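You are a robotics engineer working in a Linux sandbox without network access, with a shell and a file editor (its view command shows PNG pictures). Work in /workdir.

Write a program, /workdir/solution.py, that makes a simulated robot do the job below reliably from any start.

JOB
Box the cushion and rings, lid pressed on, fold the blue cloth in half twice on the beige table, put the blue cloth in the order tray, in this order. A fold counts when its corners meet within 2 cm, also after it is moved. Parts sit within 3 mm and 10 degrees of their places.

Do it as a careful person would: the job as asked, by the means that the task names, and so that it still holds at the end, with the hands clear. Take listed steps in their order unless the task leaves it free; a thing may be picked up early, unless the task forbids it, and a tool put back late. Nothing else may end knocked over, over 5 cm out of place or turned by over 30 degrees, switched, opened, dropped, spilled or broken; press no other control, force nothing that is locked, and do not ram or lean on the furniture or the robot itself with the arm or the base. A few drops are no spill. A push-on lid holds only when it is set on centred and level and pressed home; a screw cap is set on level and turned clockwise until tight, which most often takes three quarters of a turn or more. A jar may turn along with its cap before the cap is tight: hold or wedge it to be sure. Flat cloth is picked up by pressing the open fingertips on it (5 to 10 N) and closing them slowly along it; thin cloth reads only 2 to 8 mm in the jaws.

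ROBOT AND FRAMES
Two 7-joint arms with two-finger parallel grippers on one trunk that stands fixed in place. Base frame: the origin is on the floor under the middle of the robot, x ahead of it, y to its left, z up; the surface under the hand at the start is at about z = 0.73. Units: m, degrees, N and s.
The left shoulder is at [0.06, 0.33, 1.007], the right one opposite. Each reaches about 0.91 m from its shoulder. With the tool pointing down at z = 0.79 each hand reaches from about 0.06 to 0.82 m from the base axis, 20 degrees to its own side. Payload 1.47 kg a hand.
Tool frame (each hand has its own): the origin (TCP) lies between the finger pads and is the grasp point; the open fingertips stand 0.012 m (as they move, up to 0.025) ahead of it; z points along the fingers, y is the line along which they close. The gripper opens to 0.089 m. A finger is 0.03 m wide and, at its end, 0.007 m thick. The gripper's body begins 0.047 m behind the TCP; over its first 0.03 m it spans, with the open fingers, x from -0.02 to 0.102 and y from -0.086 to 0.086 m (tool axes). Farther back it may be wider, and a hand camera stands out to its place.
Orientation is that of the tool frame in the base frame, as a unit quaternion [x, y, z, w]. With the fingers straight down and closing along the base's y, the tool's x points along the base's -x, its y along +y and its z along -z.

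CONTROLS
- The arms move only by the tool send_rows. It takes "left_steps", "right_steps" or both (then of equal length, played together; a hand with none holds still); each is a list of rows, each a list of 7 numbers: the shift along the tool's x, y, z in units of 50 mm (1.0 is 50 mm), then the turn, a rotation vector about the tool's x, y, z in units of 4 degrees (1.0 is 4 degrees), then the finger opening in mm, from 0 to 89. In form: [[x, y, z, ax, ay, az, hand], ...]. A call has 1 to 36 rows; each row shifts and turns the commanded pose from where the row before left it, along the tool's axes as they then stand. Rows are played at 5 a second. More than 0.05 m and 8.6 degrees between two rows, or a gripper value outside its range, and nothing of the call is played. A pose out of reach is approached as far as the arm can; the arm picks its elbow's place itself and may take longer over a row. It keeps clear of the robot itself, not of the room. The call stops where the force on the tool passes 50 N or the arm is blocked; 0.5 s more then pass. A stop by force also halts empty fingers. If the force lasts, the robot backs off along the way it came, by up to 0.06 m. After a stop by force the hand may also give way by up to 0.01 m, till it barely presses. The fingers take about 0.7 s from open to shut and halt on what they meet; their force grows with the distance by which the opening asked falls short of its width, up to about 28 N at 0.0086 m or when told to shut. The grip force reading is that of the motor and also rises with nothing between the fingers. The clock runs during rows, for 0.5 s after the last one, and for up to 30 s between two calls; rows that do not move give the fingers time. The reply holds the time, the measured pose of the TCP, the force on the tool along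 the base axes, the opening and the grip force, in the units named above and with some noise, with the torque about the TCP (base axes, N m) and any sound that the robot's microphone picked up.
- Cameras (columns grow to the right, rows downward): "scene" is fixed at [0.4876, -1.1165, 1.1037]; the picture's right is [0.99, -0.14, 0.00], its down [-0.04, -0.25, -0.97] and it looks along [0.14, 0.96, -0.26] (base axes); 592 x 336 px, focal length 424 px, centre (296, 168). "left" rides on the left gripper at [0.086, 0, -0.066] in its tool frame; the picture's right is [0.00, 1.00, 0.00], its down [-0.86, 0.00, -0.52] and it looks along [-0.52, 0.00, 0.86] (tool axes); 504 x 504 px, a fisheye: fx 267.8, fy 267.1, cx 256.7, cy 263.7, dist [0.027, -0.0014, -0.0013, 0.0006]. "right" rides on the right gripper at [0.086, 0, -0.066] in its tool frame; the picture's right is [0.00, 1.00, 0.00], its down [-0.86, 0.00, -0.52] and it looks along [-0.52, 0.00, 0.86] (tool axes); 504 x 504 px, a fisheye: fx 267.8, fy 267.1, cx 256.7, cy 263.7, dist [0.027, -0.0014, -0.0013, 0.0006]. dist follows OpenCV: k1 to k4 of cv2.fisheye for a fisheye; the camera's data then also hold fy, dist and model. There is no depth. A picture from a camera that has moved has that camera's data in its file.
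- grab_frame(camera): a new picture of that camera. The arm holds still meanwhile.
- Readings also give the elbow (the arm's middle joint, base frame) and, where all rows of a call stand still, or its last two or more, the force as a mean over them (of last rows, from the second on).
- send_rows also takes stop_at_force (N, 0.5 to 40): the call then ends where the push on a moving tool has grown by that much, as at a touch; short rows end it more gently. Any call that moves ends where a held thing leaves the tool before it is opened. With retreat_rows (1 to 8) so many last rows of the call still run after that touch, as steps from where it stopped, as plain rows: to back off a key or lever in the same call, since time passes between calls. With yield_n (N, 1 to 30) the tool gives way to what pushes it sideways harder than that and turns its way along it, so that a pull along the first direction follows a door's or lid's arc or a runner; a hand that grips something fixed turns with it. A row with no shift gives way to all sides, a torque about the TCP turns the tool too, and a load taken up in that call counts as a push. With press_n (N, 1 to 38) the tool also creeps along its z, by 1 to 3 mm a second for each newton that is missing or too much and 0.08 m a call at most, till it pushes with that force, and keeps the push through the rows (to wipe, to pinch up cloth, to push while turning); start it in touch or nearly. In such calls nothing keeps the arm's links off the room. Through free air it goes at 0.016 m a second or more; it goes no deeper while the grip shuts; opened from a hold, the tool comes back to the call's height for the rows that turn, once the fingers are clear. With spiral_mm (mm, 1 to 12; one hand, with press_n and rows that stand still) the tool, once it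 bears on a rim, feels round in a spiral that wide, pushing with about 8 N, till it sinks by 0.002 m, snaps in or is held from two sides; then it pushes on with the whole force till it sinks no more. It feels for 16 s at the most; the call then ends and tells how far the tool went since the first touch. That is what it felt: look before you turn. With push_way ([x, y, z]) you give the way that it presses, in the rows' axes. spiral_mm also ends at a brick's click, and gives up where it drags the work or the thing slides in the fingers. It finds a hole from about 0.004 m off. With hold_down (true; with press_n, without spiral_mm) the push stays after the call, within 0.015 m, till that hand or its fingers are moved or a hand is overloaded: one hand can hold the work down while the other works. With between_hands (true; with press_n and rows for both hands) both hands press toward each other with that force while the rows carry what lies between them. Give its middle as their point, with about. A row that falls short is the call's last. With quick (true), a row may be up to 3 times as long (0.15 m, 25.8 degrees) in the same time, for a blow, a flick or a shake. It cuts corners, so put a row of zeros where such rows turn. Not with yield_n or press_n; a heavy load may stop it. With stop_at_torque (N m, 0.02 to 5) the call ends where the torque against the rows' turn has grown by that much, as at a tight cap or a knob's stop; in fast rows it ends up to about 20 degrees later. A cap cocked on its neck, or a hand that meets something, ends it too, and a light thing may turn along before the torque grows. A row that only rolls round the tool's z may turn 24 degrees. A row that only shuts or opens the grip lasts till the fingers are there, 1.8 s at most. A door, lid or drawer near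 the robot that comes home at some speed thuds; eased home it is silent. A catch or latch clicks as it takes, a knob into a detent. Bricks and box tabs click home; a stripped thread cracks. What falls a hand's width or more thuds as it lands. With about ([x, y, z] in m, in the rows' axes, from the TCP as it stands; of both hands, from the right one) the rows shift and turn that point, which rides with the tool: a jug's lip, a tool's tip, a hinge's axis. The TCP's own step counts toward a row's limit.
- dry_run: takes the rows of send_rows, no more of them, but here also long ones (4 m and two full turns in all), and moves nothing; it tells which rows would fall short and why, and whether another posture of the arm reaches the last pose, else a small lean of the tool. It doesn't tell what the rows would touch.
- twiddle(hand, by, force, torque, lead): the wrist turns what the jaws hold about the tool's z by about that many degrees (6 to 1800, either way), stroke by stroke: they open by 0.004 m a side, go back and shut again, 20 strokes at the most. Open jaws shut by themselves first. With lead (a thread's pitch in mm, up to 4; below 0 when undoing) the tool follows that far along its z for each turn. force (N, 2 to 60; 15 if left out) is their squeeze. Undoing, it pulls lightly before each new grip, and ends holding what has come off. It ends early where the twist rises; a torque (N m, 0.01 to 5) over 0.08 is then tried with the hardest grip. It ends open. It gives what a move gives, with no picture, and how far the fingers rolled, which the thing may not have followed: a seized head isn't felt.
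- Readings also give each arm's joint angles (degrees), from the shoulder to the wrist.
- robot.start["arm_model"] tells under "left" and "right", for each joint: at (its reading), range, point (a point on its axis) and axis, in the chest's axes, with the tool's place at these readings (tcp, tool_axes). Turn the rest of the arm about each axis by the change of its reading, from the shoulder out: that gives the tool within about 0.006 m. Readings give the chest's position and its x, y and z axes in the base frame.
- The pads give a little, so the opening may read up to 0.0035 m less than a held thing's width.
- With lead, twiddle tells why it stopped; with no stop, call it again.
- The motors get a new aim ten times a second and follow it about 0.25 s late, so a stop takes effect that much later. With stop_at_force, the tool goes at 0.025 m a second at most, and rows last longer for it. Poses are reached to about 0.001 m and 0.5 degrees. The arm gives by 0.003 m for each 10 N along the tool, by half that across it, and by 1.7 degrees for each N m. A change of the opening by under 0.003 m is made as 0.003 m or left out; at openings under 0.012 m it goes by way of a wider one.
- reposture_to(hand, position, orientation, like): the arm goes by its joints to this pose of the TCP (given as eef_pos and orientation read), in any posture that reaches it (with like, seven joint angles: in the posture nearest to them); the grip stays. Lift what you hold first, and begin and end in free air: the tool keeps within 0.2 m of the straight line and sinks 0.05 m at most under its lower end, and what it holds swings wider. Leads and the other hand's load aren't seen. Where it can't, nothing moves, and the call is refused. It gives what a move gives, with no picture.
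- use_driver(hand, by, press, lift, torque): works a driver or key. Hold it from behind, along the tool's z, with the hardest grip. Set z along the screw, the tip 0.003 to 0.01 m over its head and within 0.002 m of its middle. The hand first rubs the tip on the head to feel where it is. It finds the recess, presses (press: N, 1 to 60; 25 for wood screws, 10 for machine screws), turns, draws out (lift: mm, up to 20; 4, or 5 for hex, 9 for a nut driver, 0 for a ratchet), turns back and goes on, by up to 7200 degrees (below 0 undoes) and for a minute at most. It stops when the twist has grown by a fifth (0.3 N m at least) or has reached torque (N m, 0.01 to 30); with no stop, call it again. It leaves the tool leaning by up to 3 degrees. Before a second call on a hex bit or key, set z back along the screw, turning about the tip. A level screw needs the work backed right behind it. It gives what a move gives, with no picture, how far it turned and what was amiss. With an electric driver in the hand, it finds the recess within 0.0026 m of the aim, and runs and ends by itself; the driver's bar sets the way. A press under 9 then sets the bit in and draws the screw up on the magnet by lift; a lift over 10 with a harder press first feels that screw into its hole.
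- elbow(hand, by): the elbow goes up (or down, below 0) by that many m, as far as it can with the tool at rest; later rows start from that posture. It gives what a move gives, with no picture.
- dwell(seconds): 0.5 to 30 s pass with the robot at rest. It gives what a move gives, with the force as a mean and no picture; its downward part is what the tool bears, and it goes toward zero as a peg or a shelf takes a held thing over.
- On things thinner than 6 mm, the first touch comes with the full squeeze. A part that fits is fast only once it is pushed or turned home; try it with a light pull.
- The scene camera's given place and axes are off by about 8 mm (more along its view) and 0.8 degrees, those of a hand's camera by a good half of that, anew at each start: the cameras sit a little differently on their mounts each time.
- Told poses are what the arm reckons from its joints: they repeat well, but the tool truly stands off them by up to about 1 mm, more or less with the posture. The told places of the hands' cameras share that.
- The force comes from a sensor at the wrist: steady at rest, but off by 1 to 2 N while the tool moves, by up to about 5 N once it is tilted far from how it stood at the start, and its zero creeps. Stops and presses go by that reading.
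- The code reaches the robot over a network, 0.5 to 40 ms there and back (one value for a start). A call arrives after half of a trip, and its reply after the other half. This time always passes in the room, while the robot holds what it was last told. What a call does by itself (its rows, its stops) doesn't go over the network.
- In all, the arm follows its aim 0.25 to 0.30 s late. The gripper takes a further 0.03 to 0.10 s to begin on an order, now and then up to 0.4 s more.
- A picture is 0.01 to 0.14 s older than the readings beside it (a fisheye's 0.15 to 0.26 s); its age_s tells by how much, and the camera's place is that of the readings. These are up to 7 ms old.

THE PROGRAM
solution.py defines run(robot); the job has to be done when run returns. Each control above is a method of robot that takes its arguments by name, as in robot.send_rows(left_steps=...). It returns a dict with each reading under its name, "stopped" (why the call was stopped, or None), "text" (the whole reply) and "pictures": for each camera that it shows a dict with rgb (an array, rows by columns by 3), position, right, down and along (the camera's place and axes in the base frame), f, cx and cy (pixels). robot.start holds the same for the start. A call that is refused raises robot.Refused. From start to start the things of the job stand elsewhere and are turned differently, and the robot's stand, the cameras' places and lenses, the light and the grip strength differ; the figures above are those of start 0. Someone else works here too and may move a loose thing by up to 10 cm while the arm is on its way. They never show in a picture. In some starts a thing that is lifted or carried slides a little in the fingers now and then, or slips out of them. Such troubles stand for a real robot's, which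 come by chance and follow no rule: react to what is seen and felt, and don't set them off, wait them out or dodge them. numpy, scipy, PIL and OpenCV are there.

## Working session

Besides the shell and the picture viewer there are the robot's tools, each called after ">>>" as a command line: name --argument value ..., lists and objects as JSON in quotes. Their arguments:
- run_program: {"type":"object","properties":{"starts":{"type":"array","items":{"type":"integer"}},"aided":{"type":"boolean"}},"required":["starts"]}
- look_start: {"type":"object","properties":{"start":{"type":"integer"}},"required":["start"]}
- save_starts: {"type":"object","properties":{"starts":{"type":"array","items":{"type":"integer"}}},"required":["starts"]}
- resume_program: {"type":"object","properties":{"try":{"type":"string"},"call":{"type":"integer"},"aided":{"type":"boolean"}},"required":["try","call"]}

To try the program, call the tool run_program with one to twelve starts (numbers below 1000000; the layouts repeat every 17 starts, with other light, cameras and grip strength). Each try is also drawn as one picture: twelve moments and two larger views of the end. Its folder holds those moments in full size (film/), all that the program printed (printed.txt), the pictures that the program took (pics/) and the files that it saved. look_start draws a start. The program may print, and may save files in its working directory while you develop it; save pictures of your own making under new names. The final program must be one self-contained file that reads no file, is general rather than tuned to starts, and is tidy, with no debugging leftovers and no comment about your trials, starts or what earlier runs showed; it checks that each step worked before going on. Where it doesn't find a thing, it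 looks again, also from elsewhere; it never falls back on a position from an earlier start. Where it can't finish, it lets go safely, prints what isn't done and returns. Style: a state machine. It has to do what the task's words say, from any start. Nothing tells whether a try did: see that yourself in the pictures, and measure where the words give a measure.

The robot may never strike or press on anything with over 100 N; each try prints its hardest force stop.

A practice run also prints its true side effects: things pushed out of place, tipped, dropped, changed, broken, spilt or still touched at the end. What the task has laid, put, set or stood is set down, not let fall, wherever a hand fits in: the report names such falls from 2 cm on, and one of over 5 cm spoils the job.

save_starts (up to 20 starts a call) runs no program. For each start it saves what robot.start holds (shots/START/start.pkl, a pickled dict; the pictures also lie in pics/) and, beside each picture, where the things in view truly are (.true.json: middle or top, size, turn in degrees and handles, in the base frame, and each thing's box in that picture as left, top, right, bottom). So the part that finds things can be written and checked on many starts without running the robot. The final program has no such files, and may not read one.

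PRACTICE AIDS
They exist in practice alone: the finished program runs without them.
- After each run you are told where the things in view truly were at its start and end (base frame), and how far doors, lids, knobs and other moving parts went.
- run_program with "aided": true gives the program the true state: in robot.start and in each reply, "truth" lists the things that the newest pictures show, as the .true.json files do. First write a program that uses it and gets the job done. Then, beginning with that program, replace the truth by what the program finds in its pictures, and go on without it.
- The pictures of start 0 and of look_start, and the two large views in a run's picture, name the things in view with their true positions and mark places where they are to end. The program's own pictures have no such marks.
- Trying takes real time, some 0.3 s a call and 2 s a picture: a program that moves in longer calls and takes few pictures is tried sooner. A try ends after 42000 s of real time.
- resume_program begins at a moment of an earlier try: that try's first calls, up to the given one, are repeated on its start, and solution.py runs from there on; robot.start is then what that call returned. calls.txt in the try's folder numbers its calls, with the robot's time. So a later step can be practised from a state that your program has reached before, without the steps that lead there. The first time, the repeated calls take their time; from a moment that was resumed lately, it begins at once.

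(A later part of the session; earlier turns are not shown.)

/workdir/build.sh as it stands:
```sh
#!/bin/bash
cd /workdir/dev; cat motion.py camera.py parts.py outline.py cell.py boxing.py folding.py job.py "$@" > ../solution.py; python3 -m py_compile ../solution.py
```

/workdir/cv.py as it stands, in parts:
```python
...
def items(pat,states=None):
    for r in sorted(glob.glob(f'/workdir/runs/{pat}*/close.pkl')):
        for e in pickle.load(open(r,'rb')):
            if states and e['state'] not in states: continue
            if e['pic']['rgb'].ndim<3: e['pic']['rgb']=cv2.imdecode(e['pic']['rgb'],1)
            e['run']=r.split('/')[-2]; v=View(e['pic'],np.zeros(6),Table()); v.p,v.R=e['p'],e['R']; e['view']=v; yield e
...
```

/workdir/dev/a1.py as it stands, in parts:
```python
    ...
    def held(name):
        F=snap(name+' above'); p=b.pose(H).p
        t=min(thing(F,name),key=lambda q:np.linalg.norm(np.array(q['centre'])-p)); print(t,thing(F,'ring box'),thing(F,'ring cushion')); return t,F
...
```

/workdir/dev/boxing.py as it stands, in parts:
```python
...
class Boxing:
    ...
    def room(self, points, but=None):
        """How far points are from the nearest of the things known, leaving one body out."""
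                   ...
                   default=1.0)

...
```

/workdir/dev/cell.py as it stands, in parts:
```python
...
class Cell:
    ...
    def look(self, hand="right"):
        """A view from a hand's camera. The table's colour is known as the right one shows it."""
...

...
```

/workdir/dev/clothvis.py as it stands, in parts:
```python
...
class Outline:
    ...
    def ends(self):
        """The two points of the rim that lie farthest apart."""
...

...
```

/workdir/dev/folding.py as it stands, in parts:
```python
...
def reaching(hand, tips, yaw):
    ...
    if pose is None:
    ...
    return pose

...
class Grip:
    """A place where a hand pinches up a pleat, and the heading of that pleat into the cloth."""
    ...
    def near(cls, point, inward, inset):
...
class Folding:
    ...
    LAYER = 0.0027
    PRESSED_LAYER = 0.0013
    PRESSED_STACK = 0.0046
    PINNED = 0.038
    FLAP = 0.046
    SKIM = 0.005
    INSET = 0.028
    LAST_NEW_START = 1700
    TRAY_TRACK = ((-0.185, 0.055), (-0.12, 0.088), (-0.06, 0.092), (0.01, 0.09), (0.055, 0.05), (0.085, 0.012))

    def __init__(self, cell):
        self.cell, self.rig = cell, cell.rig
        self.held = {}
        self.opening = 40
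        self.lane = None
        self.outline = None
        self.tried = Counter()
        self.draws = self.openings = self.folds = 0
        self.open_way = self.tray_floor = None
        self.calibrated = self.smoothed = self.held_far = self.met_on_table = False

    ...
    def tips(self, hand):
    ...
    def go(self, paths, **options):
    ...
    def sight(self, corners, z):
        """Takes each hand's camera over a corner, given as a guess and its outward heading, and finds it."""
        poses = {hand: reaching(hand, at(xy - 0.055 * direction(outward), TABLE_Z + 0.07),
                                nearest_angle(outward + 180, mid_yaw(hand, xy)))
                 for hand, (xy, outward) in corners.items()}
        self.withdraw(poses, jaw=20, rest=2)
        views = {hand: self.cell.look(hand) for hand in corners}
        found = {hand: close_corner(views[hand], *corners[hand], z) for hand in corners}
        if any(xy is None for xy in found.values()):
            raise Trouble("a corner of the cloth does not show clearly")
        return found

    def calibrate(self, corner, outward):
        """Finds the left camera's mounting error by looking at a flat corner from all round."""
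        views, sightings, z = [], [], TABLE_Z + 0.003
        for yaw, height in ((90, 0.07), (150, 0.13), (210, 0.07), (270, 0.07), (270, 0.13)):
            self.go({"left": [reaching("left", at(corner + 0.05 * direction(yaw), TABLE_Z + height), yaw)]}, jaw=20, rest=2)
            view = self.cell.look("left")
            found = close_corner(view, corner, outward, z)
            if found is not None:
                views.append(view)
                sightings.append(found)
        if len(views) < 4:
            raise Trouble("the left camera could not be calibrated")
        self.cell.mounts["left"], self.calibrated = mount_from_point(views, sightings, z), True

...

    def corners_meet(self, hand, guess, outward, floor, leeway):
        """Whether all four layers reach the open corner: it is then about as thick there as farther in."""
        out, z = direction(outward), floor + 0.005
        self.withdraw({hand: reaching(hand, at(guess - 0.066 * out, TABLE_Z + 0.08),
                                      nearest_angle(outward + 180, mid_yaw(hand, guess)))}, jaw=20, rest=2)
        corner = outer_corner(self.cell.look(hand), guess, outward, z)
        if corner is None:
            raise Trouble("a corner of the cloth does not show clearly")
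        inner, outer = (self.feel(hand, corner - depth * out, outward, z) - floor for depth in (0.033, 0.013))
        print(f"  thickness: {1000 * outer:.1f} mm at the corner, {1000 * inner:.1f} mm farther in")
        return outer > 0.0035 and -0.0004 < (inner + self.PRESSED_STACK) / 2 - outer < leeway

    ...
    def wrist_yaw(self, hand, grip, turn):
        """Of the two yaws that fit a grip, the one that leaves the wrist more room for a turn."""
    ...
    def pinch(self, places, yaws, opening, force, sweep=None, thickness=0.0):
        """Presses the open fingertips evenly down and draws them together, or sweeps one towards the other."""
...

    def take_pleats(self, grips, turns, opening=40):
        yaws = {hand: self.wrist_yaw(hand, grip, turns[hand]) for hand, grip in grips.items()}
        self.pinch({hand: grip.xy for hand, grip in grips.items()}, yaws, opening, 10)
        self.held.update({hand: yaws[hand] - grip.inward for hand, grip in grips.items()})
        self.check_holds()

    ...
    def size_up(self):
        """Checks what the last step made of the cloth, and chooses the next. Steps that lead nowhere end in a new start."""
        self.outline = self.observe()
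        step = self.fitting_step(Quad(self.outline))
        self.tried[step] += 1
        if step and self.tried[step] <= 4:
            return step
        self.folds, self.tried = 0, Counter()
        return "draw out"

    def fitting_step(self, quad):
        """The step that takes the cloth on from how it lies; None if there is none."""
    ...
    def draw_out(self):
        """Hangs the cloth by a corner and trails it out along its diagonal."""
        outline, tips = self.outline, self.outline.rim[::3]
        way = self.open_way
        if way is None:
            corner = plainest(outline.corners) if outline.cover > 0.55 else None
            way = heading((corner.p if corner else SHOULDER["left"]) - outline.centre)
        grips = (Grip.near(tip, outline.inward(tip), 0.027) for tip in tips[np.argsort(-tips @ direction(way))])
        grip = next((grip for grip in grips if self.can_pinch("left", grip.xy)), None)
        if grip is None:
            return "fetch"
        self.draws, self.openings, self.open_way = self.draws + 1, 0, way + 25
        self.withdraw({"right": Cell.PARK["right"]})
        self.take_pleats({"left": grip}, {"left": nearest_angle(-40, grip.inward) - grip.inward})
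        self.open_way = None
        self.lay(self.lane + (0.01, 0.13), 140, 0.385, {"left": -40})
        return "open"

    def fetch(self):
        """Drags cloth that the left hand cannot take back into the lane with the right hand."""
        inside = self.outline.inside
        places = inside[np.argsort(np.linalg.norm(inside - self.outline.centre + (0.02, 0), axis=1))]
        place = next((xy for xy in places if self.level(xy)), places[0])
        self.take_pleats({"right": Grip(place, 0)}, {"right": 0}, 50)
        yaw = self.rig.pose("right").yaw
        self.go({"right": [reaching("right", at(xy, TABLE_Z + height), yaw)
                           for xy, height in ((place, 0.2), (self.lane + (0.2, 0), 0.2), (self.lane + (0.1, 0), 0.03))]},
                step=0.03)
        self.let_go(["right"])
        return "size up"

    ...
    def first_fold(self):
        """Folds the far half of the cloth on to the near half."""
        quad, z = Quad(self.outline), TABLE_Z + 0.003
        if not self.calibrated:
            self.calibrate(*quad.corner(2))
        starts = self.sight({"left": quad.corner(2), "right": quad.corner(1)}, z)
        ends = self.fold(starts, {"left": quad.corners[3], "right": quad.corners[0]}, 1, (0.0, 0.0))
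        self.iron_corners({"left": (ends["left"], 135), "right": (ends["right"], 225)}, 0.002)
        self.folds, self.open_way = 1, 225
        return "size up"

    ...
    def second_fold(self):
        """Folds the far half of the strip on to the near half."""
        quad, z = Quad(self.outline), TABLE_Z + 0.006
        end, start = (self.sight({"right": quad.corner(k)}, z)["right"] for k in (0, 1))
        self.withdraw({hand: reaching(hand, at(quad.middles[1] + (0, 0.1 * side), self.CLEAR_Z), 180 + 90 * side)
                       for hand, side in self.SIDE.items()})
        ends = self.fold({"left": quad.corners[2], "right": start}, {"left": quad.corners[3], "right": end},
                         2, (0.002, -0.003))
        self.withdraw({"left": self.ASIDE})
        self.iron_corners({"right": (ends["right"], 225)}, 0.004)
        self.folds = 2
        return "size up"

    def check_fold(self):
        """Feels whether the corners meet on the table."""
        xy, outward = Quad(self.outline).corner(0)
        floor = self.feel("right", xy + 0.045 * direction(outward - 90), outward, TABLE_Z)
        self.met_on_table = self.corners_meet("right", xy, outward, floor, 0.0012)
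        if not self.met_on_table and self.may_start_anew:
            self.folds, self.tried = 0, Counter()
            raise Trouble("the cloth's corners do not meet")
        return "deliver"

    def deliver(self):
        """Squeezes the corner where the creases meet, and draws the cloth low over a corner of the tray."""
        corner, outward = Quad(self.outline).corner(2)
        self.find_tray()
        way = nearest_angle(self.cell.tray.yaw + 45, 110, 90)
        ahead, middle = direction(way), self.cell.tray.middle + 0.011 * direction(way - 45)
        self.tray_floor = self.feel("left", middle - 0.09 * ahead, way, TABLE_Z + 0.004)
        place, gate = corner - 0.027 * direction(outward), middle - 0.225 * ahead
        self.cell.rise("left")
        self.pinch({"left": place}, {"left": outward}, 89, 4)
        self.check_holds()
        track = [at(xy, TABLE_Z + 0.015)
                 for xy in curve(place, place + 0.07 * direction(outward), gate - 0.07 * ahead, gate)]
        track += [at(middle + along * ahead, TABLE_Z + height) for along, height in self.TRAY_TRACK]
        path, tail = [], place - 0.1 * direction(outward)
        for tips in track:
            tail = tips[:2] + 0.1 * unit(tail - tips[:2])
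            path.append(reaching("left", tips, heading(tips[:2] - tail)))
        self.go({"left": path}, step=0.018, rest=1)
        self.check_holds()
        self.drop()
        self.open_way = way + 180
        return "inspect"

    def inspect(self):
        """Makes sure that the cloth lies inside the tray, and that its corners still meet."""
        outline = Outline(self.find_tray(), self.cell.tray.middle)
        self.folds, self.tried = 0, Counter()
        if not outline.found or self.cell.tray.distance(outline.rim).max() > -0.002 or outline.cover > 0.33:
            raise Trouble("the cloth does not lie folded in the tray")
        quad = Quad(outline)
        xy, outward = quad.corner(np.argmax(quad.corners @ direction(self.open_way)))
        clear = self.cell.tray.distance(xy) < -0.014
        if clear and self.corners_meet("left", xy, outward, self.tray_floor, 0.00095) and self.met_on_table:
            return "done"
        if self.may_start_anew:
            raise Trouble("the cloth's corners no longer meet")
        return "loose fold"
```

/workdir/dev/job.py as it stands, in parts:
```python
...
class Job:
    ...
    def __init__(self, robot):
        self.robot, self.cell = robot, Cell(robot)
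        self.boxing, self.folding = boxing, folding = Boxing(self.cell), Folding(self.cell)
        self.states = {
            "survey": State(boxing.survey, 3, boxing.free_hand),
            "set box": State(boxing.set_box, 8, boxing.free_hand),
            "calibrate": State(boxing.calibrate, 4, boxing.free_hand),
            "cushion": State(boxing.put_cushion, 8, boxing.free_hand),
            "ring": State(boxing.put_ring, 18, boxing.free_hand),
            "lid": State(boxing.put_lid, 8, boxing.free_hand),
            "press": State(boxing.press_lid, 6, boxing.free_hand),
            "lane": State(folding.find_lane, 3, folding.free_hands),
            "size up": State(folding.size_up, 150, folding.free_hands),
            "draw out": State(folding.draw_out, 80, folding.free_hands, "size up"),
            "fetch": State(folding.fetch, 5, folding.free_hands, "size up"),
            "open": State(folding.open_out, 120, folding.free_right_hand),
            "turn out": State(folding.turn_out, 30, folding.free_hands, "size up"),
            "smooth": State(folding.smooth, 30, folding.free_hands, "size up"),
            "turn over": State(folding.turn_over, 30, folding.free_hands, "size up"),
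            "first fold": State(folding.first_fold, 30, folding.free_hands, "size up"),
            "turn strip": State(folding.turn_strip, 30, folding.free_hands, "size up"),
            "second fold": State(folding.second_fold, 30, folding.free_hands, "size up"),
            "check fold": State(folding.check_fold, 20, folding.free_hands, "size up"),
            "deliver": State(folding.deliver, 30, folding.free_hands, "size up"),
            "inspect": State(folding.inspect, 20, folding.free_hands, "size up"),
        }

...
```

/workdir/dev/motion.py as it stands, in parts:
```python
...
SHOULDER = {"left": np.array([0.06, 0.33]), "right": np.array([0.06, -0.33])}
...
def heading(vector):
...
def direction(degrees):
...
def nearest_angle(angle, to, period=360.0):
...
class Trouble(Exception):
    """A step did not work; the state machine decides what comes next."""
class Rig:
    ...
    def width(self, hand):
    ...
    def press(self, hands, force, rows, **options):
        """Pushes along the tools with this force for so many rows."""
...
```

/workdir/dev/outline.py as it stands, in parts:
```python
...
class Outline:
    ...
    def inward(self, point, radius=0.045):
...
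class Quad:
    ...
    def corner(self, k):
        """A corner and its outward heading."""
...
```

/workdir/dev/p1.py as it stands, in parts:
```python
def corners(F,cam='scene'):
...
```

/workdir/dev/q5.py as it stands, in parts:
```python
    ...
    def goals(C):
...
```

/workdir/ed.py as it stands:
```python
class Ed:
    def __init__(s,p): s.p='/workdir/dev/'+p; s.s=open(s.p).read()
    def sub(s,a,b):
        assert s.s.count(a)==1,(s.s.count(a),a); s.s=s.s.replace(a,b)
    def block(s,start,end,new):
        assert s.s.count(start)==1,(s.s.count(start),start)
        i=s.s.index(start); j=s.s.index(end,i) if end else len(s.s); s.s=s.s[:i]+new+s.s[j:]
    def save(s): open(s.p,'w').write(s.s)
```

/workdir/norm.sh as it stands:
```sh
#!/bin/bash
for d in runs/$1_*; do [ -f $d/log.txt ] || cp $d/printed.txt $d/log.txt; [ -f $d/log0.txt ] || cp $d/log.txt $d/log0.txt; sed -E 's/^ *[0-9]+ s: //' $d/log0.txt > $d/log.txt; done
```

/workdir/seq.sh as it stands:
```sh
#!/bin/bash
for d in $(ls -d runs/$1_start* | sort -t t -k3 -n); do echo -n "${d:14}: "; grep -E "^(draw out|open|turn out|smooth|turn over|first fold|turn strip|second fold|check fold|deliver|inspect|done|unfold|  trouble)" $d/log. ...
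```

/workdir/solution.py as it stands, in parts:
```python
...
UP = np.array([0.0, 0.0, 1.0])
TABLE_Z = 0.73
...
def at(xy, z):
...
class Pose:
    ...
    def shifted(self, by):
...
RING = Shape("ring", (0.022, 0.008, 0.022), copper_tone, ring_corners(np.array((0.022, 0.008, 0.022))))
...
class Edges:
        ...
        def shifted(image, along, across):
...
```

```bash
cd /workdir; cp dev/folding.py dev/folding_v14.py; cat > e1.py <<'EOF'
from ed import Ed
e=Ed('folding.py')
e.sub('1, (0.0, 0.0))','1, (0.001, 0.007))')
e.sub('2, (0.002, -0.003))','2, (-0.008, 0.003))')
e.sub('''(ends["right"], 225)}, 0.002)''','''(ends["right"], 225)}, 0.003)''')
e.block('''        views = {hand: self.cell.look(hand) for hand in corners}
''','''    def calibrate(''','''        found = {}
        for hand, (xy, outward) in corners.items():
            view = self.cell.look(hand)
            sightings = (finder(view, xy, outward, z) for finder in (close_corner, outer_corner))
            found[hand] = next((place for place in sightings if place is not None), None)
            if found[hand] is None:
                raise Trouble("a corner of the cloth does not show clearly")
        return found

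''')
e.sub('outward, floor, leeway):','outward, floor):')
e.sub('''        """Whether all four layers reach the open corner: it is then about as thick there as farther in."""''',
'''        """Presses the open corner flat. All four layers reach it if it is about as thick there as farther in."""''')
e.sub('''        return outer > 0.0035 and -0.0004 < (inner + self.PRESSED_STACK) / 2 - outer < leeway''',
'''        self.rig.press([hand], 12, 25)
        return outer > 0.0036 and inner < 0.0052 and -0.0004 < (inner + self.PRESSED_STACK) / 2 - outer < 0.0009''')
e.sub('floor, 0.0012)','floor)'); e.sub('self.tray_floor, 0.00095)','self.tray_floor)')
e.block('    def take_pleats(','''        self.held.update({hand: yaws''','''    def take_pleats(self, grips, turns, openings=(40, 48)):
        """Pinches pleats up, from one opening after another till they hold. A narrow one takes fewer layers."""
        yaws = {hand: self.wrist_yaw(hand, grip, turns[hand]) for hand, grip in grips.items()}
        for opening in openings:
            self.pinch({hand: grip.xy for hand, grip in grips.items()}, yaws, opening, min(opening / 4, 10))
            if all(self.rig.width(hand) > 0.0018 for hand in grips):
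                break
''')
e.sub('{"right": 0}, 50)','{"right": 0}, (50,))')
e.sub('self.calibrated = self.smoothed =','self.calibrated = self.doubled = self.smoothed =')
e.sub('self.folds, self.open_way = 1, 225','self.folds, self.open_way, self.doubled = 1, 225, True')
e.sub('''        step = self.fitting_step(''','''        self.doubled = self.doubled and self.outline.cover < 0.62
        step = self.fitting_step(''')
e.sub('''            way = heading((corner.p if corner else SHOULDER["left"]) - outline.centre)
        grips = (Grip.near(tip, outline.inward(tip), 0.027) for''','''            way = heading((corner.p if corner else SHOULDER["left"]) - outline.centre)
            way += 0 if corner else 70 * self.draws
        inset, openings = (0.045, (30, 35, 42)) if self.doubled else (0.027, (40, 48))
        grips = (Grip.near(tip, outline.inward(tip), inset) for''')
e.sub('nearest_angle(-40, grip.inward) - grip.inward})','nearest_angle(-40, grip.inward) - grip.inward}, openings)')
e.sub('corner - 0.027 * direction(outward), middle','corner - 0.02 * direction(outward), middle')
e.sub('{"left": outward}, 89, 4)','{"left": outward}, 78, 4)')
e.sub('(0.085, 0.012))','(0.09, 0.012))')
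e.save()
j=Ed('job.py')
for a,b in (('size_up, 150','size_up, 400'),('draw_out, 80','draw_out, 200'),('fetch, 5','fetch, 20'),('open_out, 120','open_out, 300'),('check_fold, 20','check_fold, 60'),('inspect, 20','inspect, 60')): j.sub(a,b)
j.s=j.s.replace(', 30, folding',', 60, folding'); j.save()
s=open('dev/full.py').read().replace('CAP=115','CAP=70'); open('dev/full.py','w').write(s)
EOF
python3 e1.py; ./build.sh; awk 'length>120{print FILENAME": "FNR": "$0}' dev/{motion,camera,parts,outline,cell,boxing,folding,job}.py
```

```text
dev/boxing.py: 131:         places = [at((x, self.cell.table.corner[1] + 0.055), TABLE_Z + RING.size[2] / 2) for x in np.arange(0.42, 0.7, 0.03)]
dev/boxing.py: 132:         return max(places, key=lambda place: min(self.room([place], ring), self.cell.board.distance(place) + 0.05, 0.11))
dev/boxing.py: 347:             entered = -0.003 < short < how.depth - 0.0035 and np.linalg.norm(rig.pose(self.HAND).lean - seated.lean) < 0.06
dev/folding.py: 172:             self.go({"left": [reaching("left", at(corner + 0.05 * direction(yaw), TABLE_Z + height), yaw)]}, jaw=20, rest=2)
dev/folding.py: 384:         """Checks what the last step made of the cloth, and chooses the next. Steps that lead nowhere end in a new start."""
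dev/folding.py: 438:                            for xy, height in ((place, 0.2), (self.lane + (0.2, 0), 0.2), (self.lane + (0.1, 0), 0.03))]},
dev/folding.py: 499:             leans = [np.linalg.norm(pinching(hand, at(grip.xy, TABLE_Z), grip.inward).lean) for hand, grip in grips.items()]
dev/folding.py: 524:         self.go({hand: [self.rig.pose(hand).at_height(pose.p[2] + 0.05), pose.shifted(0.05 * UP), pose.shifted(0.025 * UP)]
dev/folding.py: 597:         self.go({hand: [self.rig.pose(hand).shifted(at(xy + self.FLAP * direction(way), TABLE_Z + 0.018) - self.tips(hand))]
dev/folding.py: 644:         for pair in ({"left": quad.corner(2), "right": quad.corner(1)}, {"left": quad.corner(3), "right": quad.corner(0)}):
```

```bash
cd /workdir; sed -n '129,133p;345,349p' dev/boxing.py; cat > e1.py <<'EOF'
from ed import Ed
b=Ed('boxing.py')
b.sub('''TABLE_Z + RING.size[2] / 2) for x in np.arange(0.42, 0.7, 0.03)]''','''TABLE_Z + RING.size[2] / 2)
                  for x in np.arange(0.42, 0.7, 0.03)]''')
b.sub('''        return max(places, key=lambda place: min(self.room([place], ring), self''','''        return max(places,
                   key=lambda place: min(self.room([place], ring), self''')
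b.sub('''            entered = -0.003 < short < how.depth - 0.0035 and np.linalg.norm(rig.pose(self.HAND).lean - seated.lean) < 0.06''','''            entered = (-0.003 < short < how.depth - 0.0035
                       and np.linalg.norm(rig.pose(self.HAND).lean - seated.lean) < 0.06)''')
b.save()
e=Ed('folding.py')
e.sub('corner - 0.02 * direction(outward), middle','corner - 0.021 * direction(outward), middle'); e.sub('outward}, 78, 4)','outward}, 80, 4)')
e.sub('''            self.go({"left": [reaching("left", at(corner + 0.05 * direction(yaw), TABLE_Z + height), yaw)]}, jaw=20, rest=2)''','''            pose = reaching("left", at(corner + 0.05 * direction(yaw), TABLE_Z + height), yaw)
            self.go({"left": [pose]}, jaw=20, rest=2)''')
e.sub('''"""Checks what the last step made of the cloth, and chooses the next. Steps that lead nowhere end in a new start."""''','''"""Checks what the last step made of the cloth, and chooses the next, or a new start if none leads on."""''')
e.sub('''        self.go({"right": [reaching("right", at(xy, TABLE_Z + height), yaw)
                           for xy, height in ((place, 0.2), (self.lane + (0.2, 0), 0.2), (self.lane + (0.1, 0), 0.03))]},
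                step=0.03)''','''        track = ((place, 0.2), (self.lane + (0.2, 0), 0.2), (self.lane + (0.1, 0), 0.03))
        self.go({"right": [reaching("right", at(xy, TABLE_Z + height), yaw) for xy, height in track]}, step=0.03)''')
e.sub('''grip.inward).lean) for hand, grip in grips.items()]''','''grip.inward).lean)
                     for hand, grip in grips.items()]''')
e.sub('''pose.p[2] + 0.05), pose.shifted(0.05 * UP), pose.shifted(0.025 * UP)]
                 for hand, pose in poses.items()}, jaw=jaw, step=0.03)''','''pose.p[2] + 0.05), pose.shifted(0.05 * UP),
                        pose.shifted(0.025 * UP)] for hand, pose in poses.items()}, jaw=jaw, step=0.03)''')
e.sub('''        self.go({hand: [self.rig.pose(hand).shifted(at(xy + self.FLAP * direction(way), TABLE_Z + 0.018) - self.tips(hand))]
                 for hand, xy in edge.items()}, step=0.015)''','''        goals = {hand: at(xy + self.FLAP * direction(way), TABLE_Z + 0.018) for hand, xy in edge.items()}
        self.go({hand: [self.rig.pose(hand).shifted(goals[hand] - self.tips(hand))] for hand in edge}, step=0.015)''')
e.sub('''        for pair in ({"left": quad.corner(2), "right": quad.corner(1)}, {"left": quad.corner(3), "right": quad.corner(0)}):
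''','''        for left, right in ((2, 1), (3, 0)):
            pair = {"left": quad.corner(left), "right": quad.corner(right)}
''')
e.save()
EOF
python3 e1.py; ./build.sh; awk 'length>120' solution.py | wc -l; ./build.sh spy.py spyc.py full.py
```

```text
    def spare_place(self, ring):
        """A place for a ring near the table's right edge, clear of the other things."""
        places = [at((x, self.cell.table.corner[1] + 0.055), TABLE_Z + RING.size[2] / 2) for x in np.arange(0.42, 0.7, 0.03)]
        return max(places, key=lambda place: min(self.room([place], ring), self.cell.board.distance(place) + 0.05, 0.11))

                short = self.sink(seated)
                self.check_hold(shape)
            entered = -0.003 < short < how.depth - 0.0035 and np.linalg.norm(rig.pose(self.HAND).lean - seated.lean) < 0.06
            if entered:
                rig.press([self.HAND], how.force if short < 0.003 else 8, 7)
0
```

>>> run_program --starts '[142,143,144,145,146,147,148,149,150,151,152,153]' --aided true

```text
start 142: the program ran to its end; ended at 1549 s after 970 calls; force stops 0; side effects: none; picture: runs/139_start142/film.png
truly, at the start (base frame, m): ring box middle [0.279, -0.35, 0.746], turned -136.0 degrees; ring cushion middle [0.51, -0.154, 0.747], turned 5.0 degrees; copper ring middle [0.422, -0.285, 0.75], turned 96.0 degrees; copper ring middle [0.625, -0.269, 0.741], turned 15.0 degrees; copper ring middle [0.642, -0.191, 0.741], turned 126.0 degrees; ring box lid middle [0.486, -0.357, 0.752], turned 169.0 degrees; blue cloth middle [0.421, 0.054, 0.745], its own corners [[0.494, -0.011, 0.731], [0.436, 0.084, 0.731], [0.286, 0.116, 0.739], [0.498, 0.039, 0.731]], 27% lying open; beige table top [0.646, 0.102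, 0.73], turned 90.0 degrees; order tray top [0.442, 0.418, 0.734], turned -122.0 degrees; grey work board middle [0.379, -0.242, 0.737], turned -85.0 degrees; order tray middle [0.442, 0.418, 0.744], turned -122.0 degrees
truly, at the end (base frame, m): ring box middle [0.647, -0.324, 0.738], turned -179.0 degrees; ring box lid middle [0.647, -0.324, 0.762], turned -179.0 degrees; blue cloth middle [0.396, 0.018, 0.737], its own corners [[0.441, -0.022, 0.741], [0.333, -0.03, 0.74], [0.321, -0.053, 0.742], [0.325, -0.054, 0.74]], 24% lying open; beige table top [0.646, 0.102, 0.73], turned 90.0 degrees; order tray top [0.442, 0.418, 0.734], turned -122.0 degrees; grey work board middle [0.374, -0.257, 0.737], turned -84.0 degrees; order tray middle [0.442, 0.418, 0.744], turned -122.0 degrees

start 143: the program ran to its end; ended at 1351 s after 796 calls; force stops 0; side effects: none; picture: runs/139_start143/film.png
truly, at the start (base frame, m): ring box middle [0.479, -0.032, 0.738], turned 5.0 degrees; ring cushion middle [0.529, -0.285, 0.747], turned -161.0 degrees; copper ring middle [0.385, -0.2, 0.75], turned -110.0 degrees; copper ring middle [0.526, -0.119, 0.741], turned -130.0 degrees; copper ring middle [0.311, -0.215, 0.75], turned 80.0 degrees; ring box lid middle [0.51, -0.215, 0.751], turned 177.0 degrees; blue cloth middle [0.483, 0.214, 0.746], its own corners [[0.531, 0.117, 0.731], [0.491, 0.215, 0.731], [0.406, 0.354, 0.731], [0.553, 0.213, 0.731]], 26% lying open; beige table top [0.646, 0.152, 0.73], turned 90.0 degrees; order tray top [0.441, 0.492, 0.734], turned -105.0 degrees; grey work board middle [0.38, -0.213, 0.737], turned -84.0 degrees; order tray middle [0.441, 0.492, 0.744], turned -105.0 degrees
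truly, at the end (base frame, m): ring box middle [0.688, -0.252, 0.738], turned -1.0 degrees; ring box lid middle [0.688, -0.252, 0.762], turned 179.0 degrees; blue cloth middle [0.429, 0.195, 0.744], its own corners [[0.559, 0.084, 0.731], [0.476, 0.088, 0.731], [0.328, 0.199, 0.732], [0.383, 0.257, 0.744]], 25% lying open; beige table top [0.646, 0.152, 0.73], turned 90.0 degrees; order tray top [0.441, 0.492, 0.734], turned -105.0 degrees; grey work board middle [0.38, -0.214, 0.737], turned -84.0 degrees; order tray middle [0.441, 0.492, 0.744], turned -105.0 degrees

start 144: the program ran to its end; ended at 1261 s after 670 calls; force stops 0; side effects: none; picture: runs/139_start144/film.png
truly, at the start (base frame, m): ring box middle [0.622, -0.084, 0.744], turned 16.0 degrees; ring cushion middle [0.443, -0.346, 0.742], turned 151.0 degrees; copper ring middle [0.515, -0.189, 0.75], turned 81.0 degrees; copper ring middle [0.401, -0.079, 0.75], turned -85.0 degrees; copper ring middle [0.511, -0.086, 0.75], turned 179.0 degrees; ring box lid middle [0.64, -0.166, 0.751], turned 18.0 degrees; blue cloth middle [0.474, 0.145, 0.747], its own corners [[0.54, 0.068, 0.732], [0.479, 0.16, 0.731], [0.395, 0.243, 0.731], [0.532, 0.136, 0.731]], 26% lying open; beige table top [0.696, 0.152, 0.73], turned 90.0 degrees; order tray top [0.529, 0.445, 0.734], turned -113.0 degrees; grey work board middle [0.503, -0.155, 0.737], turned -86.0 degrees; order tray middle [0.529, 0.445, 0.744], turned -113.0 degrees
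truly, at the end (base frame, m): ring box middle [0.721, -0.268, 0.738], turned 1.0 degrees; ring box lid middle [0.721, -0.268, 0.762], turned 1.0 degrees; blue cloth middle [0.511, 0.166, 0.74], its own corners [[0.646, -0.005, 0.737], [0.521, 0.164, 0.731], [0.378, 0.197, 0.731], [0.474, 0.168, 0.731]], 31% lying open; beige table top [0.696, 0.152, 0.73], turned 90.0 degrees; order tray top [0.529, 0.445, 0.734], turned -113.0 degrees; order tray middle [0.529, 0.445, 0.744], turned -113.0 degrees; grey work board middle [0.503, -0.169, 0.737], turned -82.0 degrees

start 145: the program ran to its end; ended at 1337 s after 805 calls; force stops 0; side effects: none; picture: runs/139_start145/film.png
truly, at the start (base frame, m): ring box middle [0.37, -0.125, 0.743], turned -34.0 degrees; ring cushion middle [0.507, -0.208, 0.749], turned 31.0 degrees; copper ring middle [0.39, -0.277, 0.75], turned -79.0 degrees; copper ring middle [0.272, -0.443, 0.741], turned 156.0 degrees; copper ring middle [0.25, -0.158, 0.741], turned 149.0 degrees; ring box lid middle [0.414, -0.421, 0.752], turned 138.0 degrees; blue cloth middle [0.407, 0.118, 0.747], its own corners [[0.449, 0.022, 0.731], [0.418, 0.127, 0.731], [0.361, 0.23, 0.731], [0.488, 0.106, 0.731]], 26% lying open; beige table top [0.596, 0.052, 0.73], turned 90.0 degrees; order tray top [0.37, 0.396, 0.734], turned -93.0 degrees; grey work board middle [0.383, -0.283, 0.737], turned -96.0 degrees; order tray middle [0.37, 0.396, 0.744], turned -93.0 degrees
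truly, at the end (base frame, m): ring box middle [0.585, -0.372, 0.738], turned -1.0 degrees; ring box lid middle [0.585, -0.372, 0.762], turned 179.0 degrees; blue cloth middle [0.386, 0.077, 0.733], its own corners [[0.291, 0.217, 0.738], [0.3, 0.225, 0.735], [0.348, -0.077, 0.738], [0.341, -0.091, 0.742]], 49% lying open; beige table top [0.596, 0.052, 0.73], turned 90.0 degrees; order tray top [0.37, 0.396, 0.734], turned -93.0 degrees; order tray middle [0.37, 0.396, 0.744], turned -93.0 degrees; grey work board middle [0.38, -0.291, 0.737], turned -94.0 degrees

start 146: the program ran to its end; ended at 1404 s after 830 calls; force stops 0; side effects: none; picture: runs/139_start146/film.png
truly, at the start (base frame, m): ring box middle [0.318, -0.051, 0.744], turned 85.0 degrees; ring cushion middle [0.414, -0.12, 0.751], turned 57.0 degrees; copper ring middle [0.338, -0.243, 0.75], turned -15.0 degrees; copper ring middle [0.256, -0.358, 0.741], turned 74.0 degrees; copper ring middle [0.516, -0.137, 0.741], turned 127.0 degrees; ring box lid middle [0.455, -0.276, 0.754], turned 4.0 degrees; blue cloth middle [0.398, 0.106, 0.747], its own corners [[0.469, 0.035, 0.731], [0.389, 0.109, 0.731], [0.284, 0.16, 0.731], [0.457, 0.086, 0.732]], 24% lying open; beige table top [0.596, 0.152, 0.73], turned 90.0 degrees; order tray top [0.383, 0.49, 0.734], turned -94.0 degrees; grey work board middle [0.361, -0.2, 0.737], turned -93.0 degrees; order tray middle [0.383, 0.49, 0.744], turned -94.0 degrees
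truly, at the end (base frame, m): ring box middle [0.609, -0.263, 0.738], turned 3.0 degrees; ring box lid middle [0.609, -0.263, 0.762], turned 3.0 degrees; blue cloth middle [0.415, 0.1, 0.735], its own corners [[0.34, 0.033, 0.749], [0.337, 0.026, 0.735], [0.336, 0.028, 0.736], [0.343, 0.03, 0.74]], 27% lying open; beige table top [0.596, 0.152, 0.73], turned 90.0 degrees; order tray top [0.383, 0.49, 0.734], turned -94.0 degrees; grey work board middle [0.362, -0.204, 0.737], turned -94.0 degrees; order tray middle [0.383, 0.49, 0.744], turned -94.0 degrees

start 147: the program ran to its end; ended at 1321 s after 728 calls; force stops 0; side effects: none; picture: runs/139_start147/film.png
truly, at the start (base frame, m): ring box middle [0.493, 0.01, 0.738], turned 90.0 degrees; ring cushion middle [0.314, -0.353, 0.748], turned -90.0 degrees; copper ring middle [0.429, -0.248, 0.75], turned -112.0 degrees; copper ring middle [0.591, -0.12, 0.741], turned 145.0 degrees; copper ring middle [0.471, -0.173, 0.75], turned 156.0 degrees; ring box lid middle [0.306, -0.172, 0.752], turned 80.0 degrees; blue cloth middle [0.404, 0.126, 0.746], its own corners [[0.448, 0.034, 0.731], [0.415, 0.13, 0.731], [0.313, 0.252, 0.731], [0.457, 0.09, 0.731]], 27% lying open; beige table top [0.646, 0.102, 0.73], turned 90.0 degrees; order tray top [0.433, 0.381, 0.734], turned -98.0 degrees; grey work board middle [0.419, -0.211, 0.737], turned -87.0 degrees; order tray middle [0.433, 0.381, 0.744], turned -98.0 degrees
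truly, at the end (base frame, m): ring box middle [0.63, -0.28, 0.738], turned 0.0 degrees; ring box lid middle [0.63, -0.28, 0.762], turned 0.0 degrees; blue cloth middle [0.426, 0.125, 0.744], its own corners [[0.477, 0.022, 0.731], [0.449, 0.011, 0.737], [0.29, 0.209, 0.735], [0.456, 0.168, 0.731]], 29% lying open; beige table top [0.646, 0.102, 0.73], turned 90.0 degrees; order tray top [0.433, 0.381, 0.734], turned -98.0 degrees; order tray middle [0.433, 0.381, 0.744], turned -98.0 degrees; grey work board middle [0.42, -0.218, 0.737], turned -87.0 degrees

start 148: the program ran to its end; ended at 1586 s after 826 calls; force stops 0; side effects: none; picture: runs/139_start148/film.png
truly, at the start (base frame, m): ring box middle [0.282, -0.201, 0.744], turned 179.0 degrees; ring cushion middle [0.475, -0.249, 0.75], turned -68.0 degrees; copper ring middle [0.342, -0.323, 0.75], turned -178.0 degrees; copper ring middle [0.523, -0.325, 0.741], turned 141.0 degrees; copper ring middle [0.348, -0.51, 0.741], turned -36.0 degrees; ring box lid middle [0.534, -0.466, 0.745], turned 21.0 degrees; blue cloth middle [0.409, 0.02, 0.748], its own corners [[0.445, -0.073, 0.731], [0.412, 0.028, 0.731], [0.361, 0.14, 0.731], [0.505, 0.013, 0.731]], 27% lying open; beige table top [0.596, 0.002, 0.73], turned 90.0 degrees; order tray top [0.418, 0.262, 0.734], turned -116.0 degrees; grey work board middle [0.362, -0.336, 0.737], turned -93.0 degrees; order tray middle [0.418, 0.262, 0.744], turned -116.0 degrees
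truly, at the end (base frame, m): ring box middle [0.649, -0.344, 0.738], turned -180.0 degrees; ring box lid middle [0.649, -0.344, 0.762], turned 0.0 degrees; blue cloth middle [0.431, 0.015, 0.74], its own corners [[0.431, -0.107, 0.731], [0.465, 0.018, 0.731], [0.302, 0.105, 0.731], [0.56, 0.065, 0.731]], 37% lying open; beige table top [0.596, 0.002, 0.73], turned 90.0 degrees; order tray top [0.418, 0.264, 0.734], turned -116.0 degrees; grey work board middle [0.362, -0.336, 0.737], turned -93.0 degrees; order tray middle [0.418, 0.264, 0.744], turned -116.0 degrees

start 149: the program ran to its end; ended at 875 s after 518 calls; force stops 0; side effects: none; picture: runs/139_start149/film.png
truly, at the start (base frame, m): ring box middle [0.554, -0.224, 0.738], turned 30.0 degrees; ring cushion middle [0.348, 0.099, 0.742], turned -22.0 degrees; copper ring middle [0.335, -0.171, 0.75], turned -167.0 degrees; copper ring middle [0.355, -0.265, 0.75], turned 149.0 degrees; copper ring middle [0.434, -0.266, 0.75], turned -52.0 degrees; ring box lid middle [0.266, -0.253, 0.753], turned -94.0 degrees; blue cloth middle [0.4, 0.226, 0.745], its own corners [[0.44, 0.129, 0.731], [0.41, 0.233, 0.731], [0.346, 0.345, 0.731], [0.478, 0.197, 0.731]], 29% lying open; beige table top [0.596, 0.202, 0.73], turned 90.0 degrees; order tray top [0.414, 0.532, 0.734], turned -112.0 degrees; grey work board middle [0.356, -0.163, 0.737], turned -89.0 degrees
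truly, at the end (base frame, m): ring box middle [0.567, -0.099, 0.738], turned 1.0 degrees; ring box lid middle [0.567, -0.099, 0.762], turned -179.0 degrees; blue cloth middle [0.409, 0.546, 0.743], its own corners [[0.442, 0.453, 0.753], [0.438, 0.447, 0.749], [0.44, 0.443, 0.739], [0.451, 0.447, 0.737]], 24% lying open; beige table top [0.596, 0.202, 0.73], turned 90.0 degrees; order tray top [0.414, 0.532, 0.734], turned -112.0 degrees; grey work board middle [0.356, -0.163, 0.737], turned -89.0 degrees; order tray middle [0.414, 0.532, 0.744], turned -112.0 degrees

start 150: the program ran to its end; ended at 941 s after 598 calls; force stops 0; side effects: none; picture: runs/139_start150/film.png
truly, at the start (base frame, m): ring box middle [0.43, 0.023, 0.738], turned -92.0 degrees; ring cushion middle [0.624, -0.26, 0.742], turned -126.0 degrees; copper ring middle [0.419, -0.231, 0.75], turned 83.0 degrees; copper ring middle [0.426, -0.147, 0.75], turned -30.0 degrees; copper ring middle [0.278, -0.159, 0.741], turned 119.0 degrees; ring box lid middle [0.501, -0.113, 0.754], turned 41.0 degrees; blue cloth middle [0.441, 0.179, 0.747], its own corners [[0.476, 0.059, 0.737], [0.443, 0.174, 0.731], [0.326, 0.285, 0.731], [0.511, 0.194, 0.731]], 31% lying open; beige table top [0.646, 0.152, 0.73], turned 90.0 degrees; order tray top [0.432, 0.451, 0.734], turned -100.0 degrees; grey work board middle [0.416, -0.198, 0.737], turned -90.0 degrees; order tray middle [0.432, 0.451, 0.744], turned -100.0 degrees
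truly, at the end (base frame, m): ring box middle [0.609, -0.149, 0.738], turned 177.0 degrees; ring box lid middle [0.609, -0.149, 0.762], turned -3.0 degrees; blue cloth middle [0.445, 0.459, 0.74], its own corners [[0.507, 0.374, 0.745], [0.505, 0.37, 0.743], [0.513, 0.373, 0.74], [0.507, 0.377, 0.746]], 24% lying open; beige table top [0.646, 0.152, 0.73], turned 90.0 degrees; order tray top [0.432, 0.451, 0.734], turned -100.0 degrees; grey work board middle [0.409, -0.215, 0.737], turned -88.0 degrees; order tray middle [0.432, 0.451, 0.744], turned -100.0 degrees

start 151: the program ran to its end; ended at 1420 s after 866 calls; force stops 0; side effects: none; picture: runs/139_start151/film.png
truly, at the start (base frame, m): ring box middle [0.54, -0.356, 0.738], turned -178.0 degrees; ring cushion middle [0.288, -0.325, 0.746], turned -102.0 degrees; copper ring middle [0.413, -0.207, 0.75], turned 57.0 degrees; copper ring middle [0.578, -0.075, 0.741], turned 122.0 degrees; copper ring middle [0.365, -0.051, 0.741], turned -95.0 degrees; ring box lid middle [0.528, -0.251, 0.753], turned 39.0 degrees; blue cloth middle [0.393, 0.121, 0.748], its own corners [[0.435, 0.026, 0.731], [0.397, 0.132, 0.731], [0.299, 0.236, 0.731], [0.427, 0.113, 0.731]], 25% lying open; beige table top [0.646, 0.152, 0.73], turned 90.0 degrees; order tray top [0.435, 0.5, 0.734], turned -90.0 degrees; grey work board middle [0.416, -0.198, 0.737], turned -90.0 degrees
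truly, at the end (base frame, m): ring box middle [0.676, -0.264, 0.738], turned -179.0 degrees; ring box lid middle [0.676, -0.264, 0.762], turned 1.0 degrees; blue cloth middle [0.533, 0.169, 0.736], its own corners [[0.482, 0.277, 0.732], [0.686, 0.288, 0.743], [0.668, 0.019, 0.738], [0.439, 0.063, 0.731]], 75% lying open; beige table top [0.646, 0.152, 0.73], turned 90.0 degrees; order tray top [0.435, 0.5, 0.734], turned -90.0 degrees; grey work board middle [0.416, -0.198, 0.737], turned -90.0 degrees; order tray middle [0.435, 0.5, 0.744], turned -90.0 degrees

start 152: the program ran to its end; ended at 1365 s after 788 calls; force stops 0; side effects: none; picture: runs/139_start152/film.png
truly, at the start (base frame, m): ring box middle [0.319, -0.091, 0.747], turned -8.0 degrees; ring cushion middle [0.502, -0.052, 0.75], turned 45.0 degrees; copper ring middle [0.368, -0.207, 0.75], turned -85.0 degrees; copper ring middle [0.33, -0.26, 0.75], turned 154.0 degrees; copper ring middle [0.324, -0.336, 0.741], turned -120.0 degrees; ring box lid middle [0.624, -0.234, 0.745], turned 150.0 degrees; blue cloth middle [0.414, 0.175, 0.746], its own corners [[0.485, 0.106, 0.731], [0.417, 0.185, 0.731], [0.295, 0.23, 0.731], [0.475, 0.168, 0.731]], 25% lying open; beige table top [0.646, 0.152, 0.73], turned 90.0 degrees; order tray top [0.443, 0.501, 0.734], turned -86.0 degrees; grey work board middle [0.406, -0.177, 0.737], turned -85.0 degrees; order tray middle [0.443, 0.501, 0.744], turned -86.0 degrees
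truly, at the end (base frame, m): ring box middle [0.614, -0.091, 0.738], turned 3.0 degrees; ring box lid middle [0.614, -0.091, 0.762], turned -177.0 degrees; blue cloth middle [0.389, 0.153, 0.733], its own corners [[0.302, 0.005, 0.742], [0.328, 0.313, 0.731], [0.336, 0.313, 0.742], [0.301, 0.01, 0.74]], 50% lying open; beige table top [0.646, 0.152, 0.73], turned 90.0 degrees; order tray top [0.443, 0.501, 0.734], turned -86.0 degrees; grey work board middle [0.405, -0.179, 0.737], turned -85.0 degrees; order tray middle [0.443, 0.501, 0.744], turned -86.0 degrees

start 153: the program ran to its end; ended at 1241 s after 681 calls; force stops 0; side effects: none; picture: runs/139_start153/film.png
truly, at the start (base frame, m): ring box middle [0.346, -0.172, 0.746], turned 132.0 degrees; ring cushion middle [0.556, -0.238, 0.742], turned -166.0 degrees; copper ring middle [0.394, -0.297, 0.75], turned -97.0 degrees; copper ring middle [0.593, -0.387, 0.741], turned 5.0 degrees; copper ring middle [0.251, -0.288, 0.741], turned -143.0 degrees; ring box lid middle [0.422, -0.386, 0.754], turned 14.0 degrees; blue cloth middle [0.414, 0.066, 0.751], its own corners [[0.482, 0.007, 0.731], [0.414, 0.086, 0.731], [0.319, 0.152, 0.731], [0.475, 0.034, 0.736]], 18% lying open; beige table top [0.596, 0.052, 0.73], turned 90.0 degrees; order tray top [0.431, 0.35, 0.734], turned -103.0 degrees; order tray middle [0.431, 0.35, 0.744], turned -103.0 degrees; grey work board middle [0.366, -0.298, 0.737], turned -90.0 degrees
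truly, at the end (base frame, m): ring box middle [0.706, -0.33, 0.738], turned -179.0 degrees; ring box lid middle [0.706, -0.33, 0.762], turned 0.0 degrees; blue cloth middle [0.396, -0.009, 0.737], its own corners [[0.482, -0.069, 0.734], [0.361, 0.19, 0.752], [0.561, 0.009, 0.736], [0.35, -0.114, 0.734]], 48% lying open; beige table top [0.596, 0.052, 0.73], turned 90.0 degrees; order tray top [0.431, 0.35, 0.734], turned -103.0 degrees; order tray middle [0.431, 0.35, 0.744], turned -103.0 degrees; grey work board middle [0.366, -0.298, 0.737], turned -90.0 degrees
```

```bash
cd /workdir; ./norm.sh 139; ./seq.sh 139; cat > br.sh <<'EOF'
#!/bin/bash
for d in runs/$1_*; do echo ${d:14}; grep -E "second (ironed)|MEET|STRIP|delive (before|pinched|final)|thickness" $d/log.txt | awk '/second ironed/{l=$0;next}{if(l)print l;l="";print}END{if(l)print l}' | sed 's/^ *[0-9.]* *//;s/ mm at the corner//;s/ mm farther in//;s/  */ /g;s/ slid [^ ]*//'; done
EOF
chmod +x br.sh; ./br.sh 139
```

```text
142: D o o s F1 t F2 C DL i ! D o o F1 t F2 C ! D o o O s T s F1 t F2 ! ! 
143: D o o O s T F1 D o o O s F1 D o o O s T F1 D o D o D o D o ! 
144: ! D o o D o D o o D o O s T s T F1 D o D o o o o D o ! 
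145: D o D o o o o O s F1 D o o O F1 t F2 D o o O s T F1 ! 
146: D o o O F1 t F2 C ! D o D o D o o o o s T s T s F1 t F2 ! 
147: D o o O F1 D o o O F1 t F2 C DL i ! D ! D o D o D o D o D o D o ! 
148: D ! D ! D ! D ! D ! D ! D ! D ! D ! D ! D ! D ! D ! D ! D ! D ! D ! D ! D ! D ! D ! D ! D ! D ! D ! D ! D ! D ! D ! D ! D ! D ! D ! D ! D ! D ! D ! D ! ! 
149: D o D o o O s T s F1 t F2 C DL i done 
150: ! ! ! ! D o o ! o s T s F1 t F2 C DL i done 
151: ! D o o O s F1 t F2 C ! D o o F1 D o o s T s T F1 D o o ! 
152: ! ! ! D o o F1 t F2 C ! D o D o D ! D o D o D o D ! D o D o o O s F1 ! 
153: D o o D o o O s F1 t F2 C ! D o D o D o D o D o D o D o o ! 
142
STRIP turn strip [3, 5, 4] [7, 8, 12]
second ironed -7,1,8 -4,7,7 -3,8,15 XY 9 3D 17
thickness: 4.2, 5.0
MEET r True XY 9>9 3D 17>9 8,2 1,4 4,10 4,9 dz 2
delive before -7,1,6 -4,7,6 -2,8,14 XY 9 3D 16
delive pinched -7,2,9 -5,8,9 -1,9,17 XY 9 3D 19
delive final -8,9,9 -6,21,3 -1,22,11 XY 22 3D 25
thickness: 2.2, 4.1
MEET l False XY 22>22 3D 25>22 6,-3 0,6 3,19 8,18 dz 3
STRIP turn strip [-15, 4, 3] [-18, 13, 8]
second ironed -15,-17,3 -23,-11,3 -13,-7,11 XY 25 3D 26
thickness: 3.9, 5.2
MEET r False XY 25>25 3D 26>25 10,1 23,19 0,8 11,12 dz 2
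STRIP turn strip [5, 5, 16] [2, 3, 1]
143
STRIP draw out [-52, 26, 3] [0, 16, 11]
STRIP draw out [-14, 20, 2] [7, 7, 8]
STRIP draw out [-38, 22, -3] [-29, 9, 2]
144
STRIP draw out [10, -6, 9] [129, -167, 29]
145
STRIP draw out [0, 11, 14] [28, 17, 16]
STRIP turn strip [-11, 10, 10] [16, 16, 17]
second ironed -17,14,15 -72,28,0 -58,31,17 XY 77 3D 77
146
STRIP turn strip [-7, 4, 6] [25, 3, 16]
second ironed -9,12,5 -4,2,3 63,75,2 XY 99 3D 99
thickness: 2.9, 3.4
MEET r False XY 99>96 3D 99>96 9,5 2,18 6,8 82,67 dz 7
STRIP turn strip [9, 25, 3] [1, 1, 0]
second ironed -1,2,1 6,4,5 3,7,14 XY 8 3D 16
147
STRIP draw out [-5, 13, 13] [10, 12, 13]
STRIP turn strip [-9, 16, 16] [10, 16, 11]
second ironed -15,4,-2 -7,-5,2 -11,5,17 XY 16 3D 21
thickness: 3.9, 4.5
MEET r True XY 16>28 3D 21>30 15,4 0,9 -2,-14 -11,-7 dz 10
delive before -15,3,-1 -15,-20,-1 -22,-15,15 XY 27 3D 31
delive pinched -14,6,-1 -17,-18,-1 -18,-11,16 XY 25 3D 26
delive final -14,13,-2 -15,-10,-2 -15,-5,16 XY 23 3D 25
thickness: 3.6, 4.6
MEET l False XY 23>24 3D 25>24 16,3 4,19 -1,-5 -3,1 dz 4
148
149
second ironed -4,12,-1 -6,5,11 -4,7,24 XY 13 3D 25
thickness: 3.9, 4.6
MEET r True XY 13>13 3D 25>13 8,4 -3,9 2,15 -2,7 dz 2
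delive before -4,12,0 -9,5,7 -6,5,18 XY 13 3D 20
delive pinched -5,10,2 -5,5,12 -1,6,21 XY 11 3D 22
delive final -8,8,3 -3,11,15 4,11,20 XY 12 3D 23
thickness: 4.3, 4.7
MEET l True XY 12>13 3D 23>13 9,-4 1,5 1,7 11,6 dz 3
150
STRIP turn strip [-9, 11, -7] [13, 11, 15]
second ironed -11,6,6 -4,4,8 -2,2,9 XY 13 3D 14
thickness: 4.2, 4.7
MEET r True XY 13>12 3D 14>12 11,1 0,3 7,2 8,2 dz 3
delive before -11,5,6 -4,3,7 -3,1,8 XY 12 3D 13
delive pinched -9,6,7 -2,3,8 -1,2,9 XY 11 3D 13
delive final -5,9,3 0,8,4 2,8,6 XY 10 3D 11
thickness: 4.4, 4.7
MEET l True XY 10>9 3D 11>9 4,-5 0,2 5,1 8,2 dz 3
151
STRIP turn strip [-15, -14, 17] [10, 9, 12]
second ironed -8,5,5 0,-1,6 16,1,20 XY 24 3D 29
thickness: 3.1, 4.3
MEET r False XY 24>33 3D 29>33 10,5 1,9 9,3 35,7 dz 5
STRIP draw out [-33, 13, 8] [4, -25, 34]
STRIP draw out [-1, 18, 10] [-20, -10, 0]
152
STRIP turn strip [0, 5, 2] [-1, 4, 11]
second ironed -5,-3,1 -29,3,2 -30,8,4 XY 31 3D 31
thickness: 2.4, 4.0
MEET r False XY 31>32 3D 31>32 0,9 -1,13 31,5 26,3 dz 1
153
STRIP turn strip [-25, 14, 0] [10, 4, 17]
second ironed -6,5,14 -8,-3,20 0,16,23 XY 21 3D 28
thickness: 3.4, 4.6
MEET r False XY 21>22 3D 28>25 13,4 4,-2 4,-1 10,19 dz 13
```

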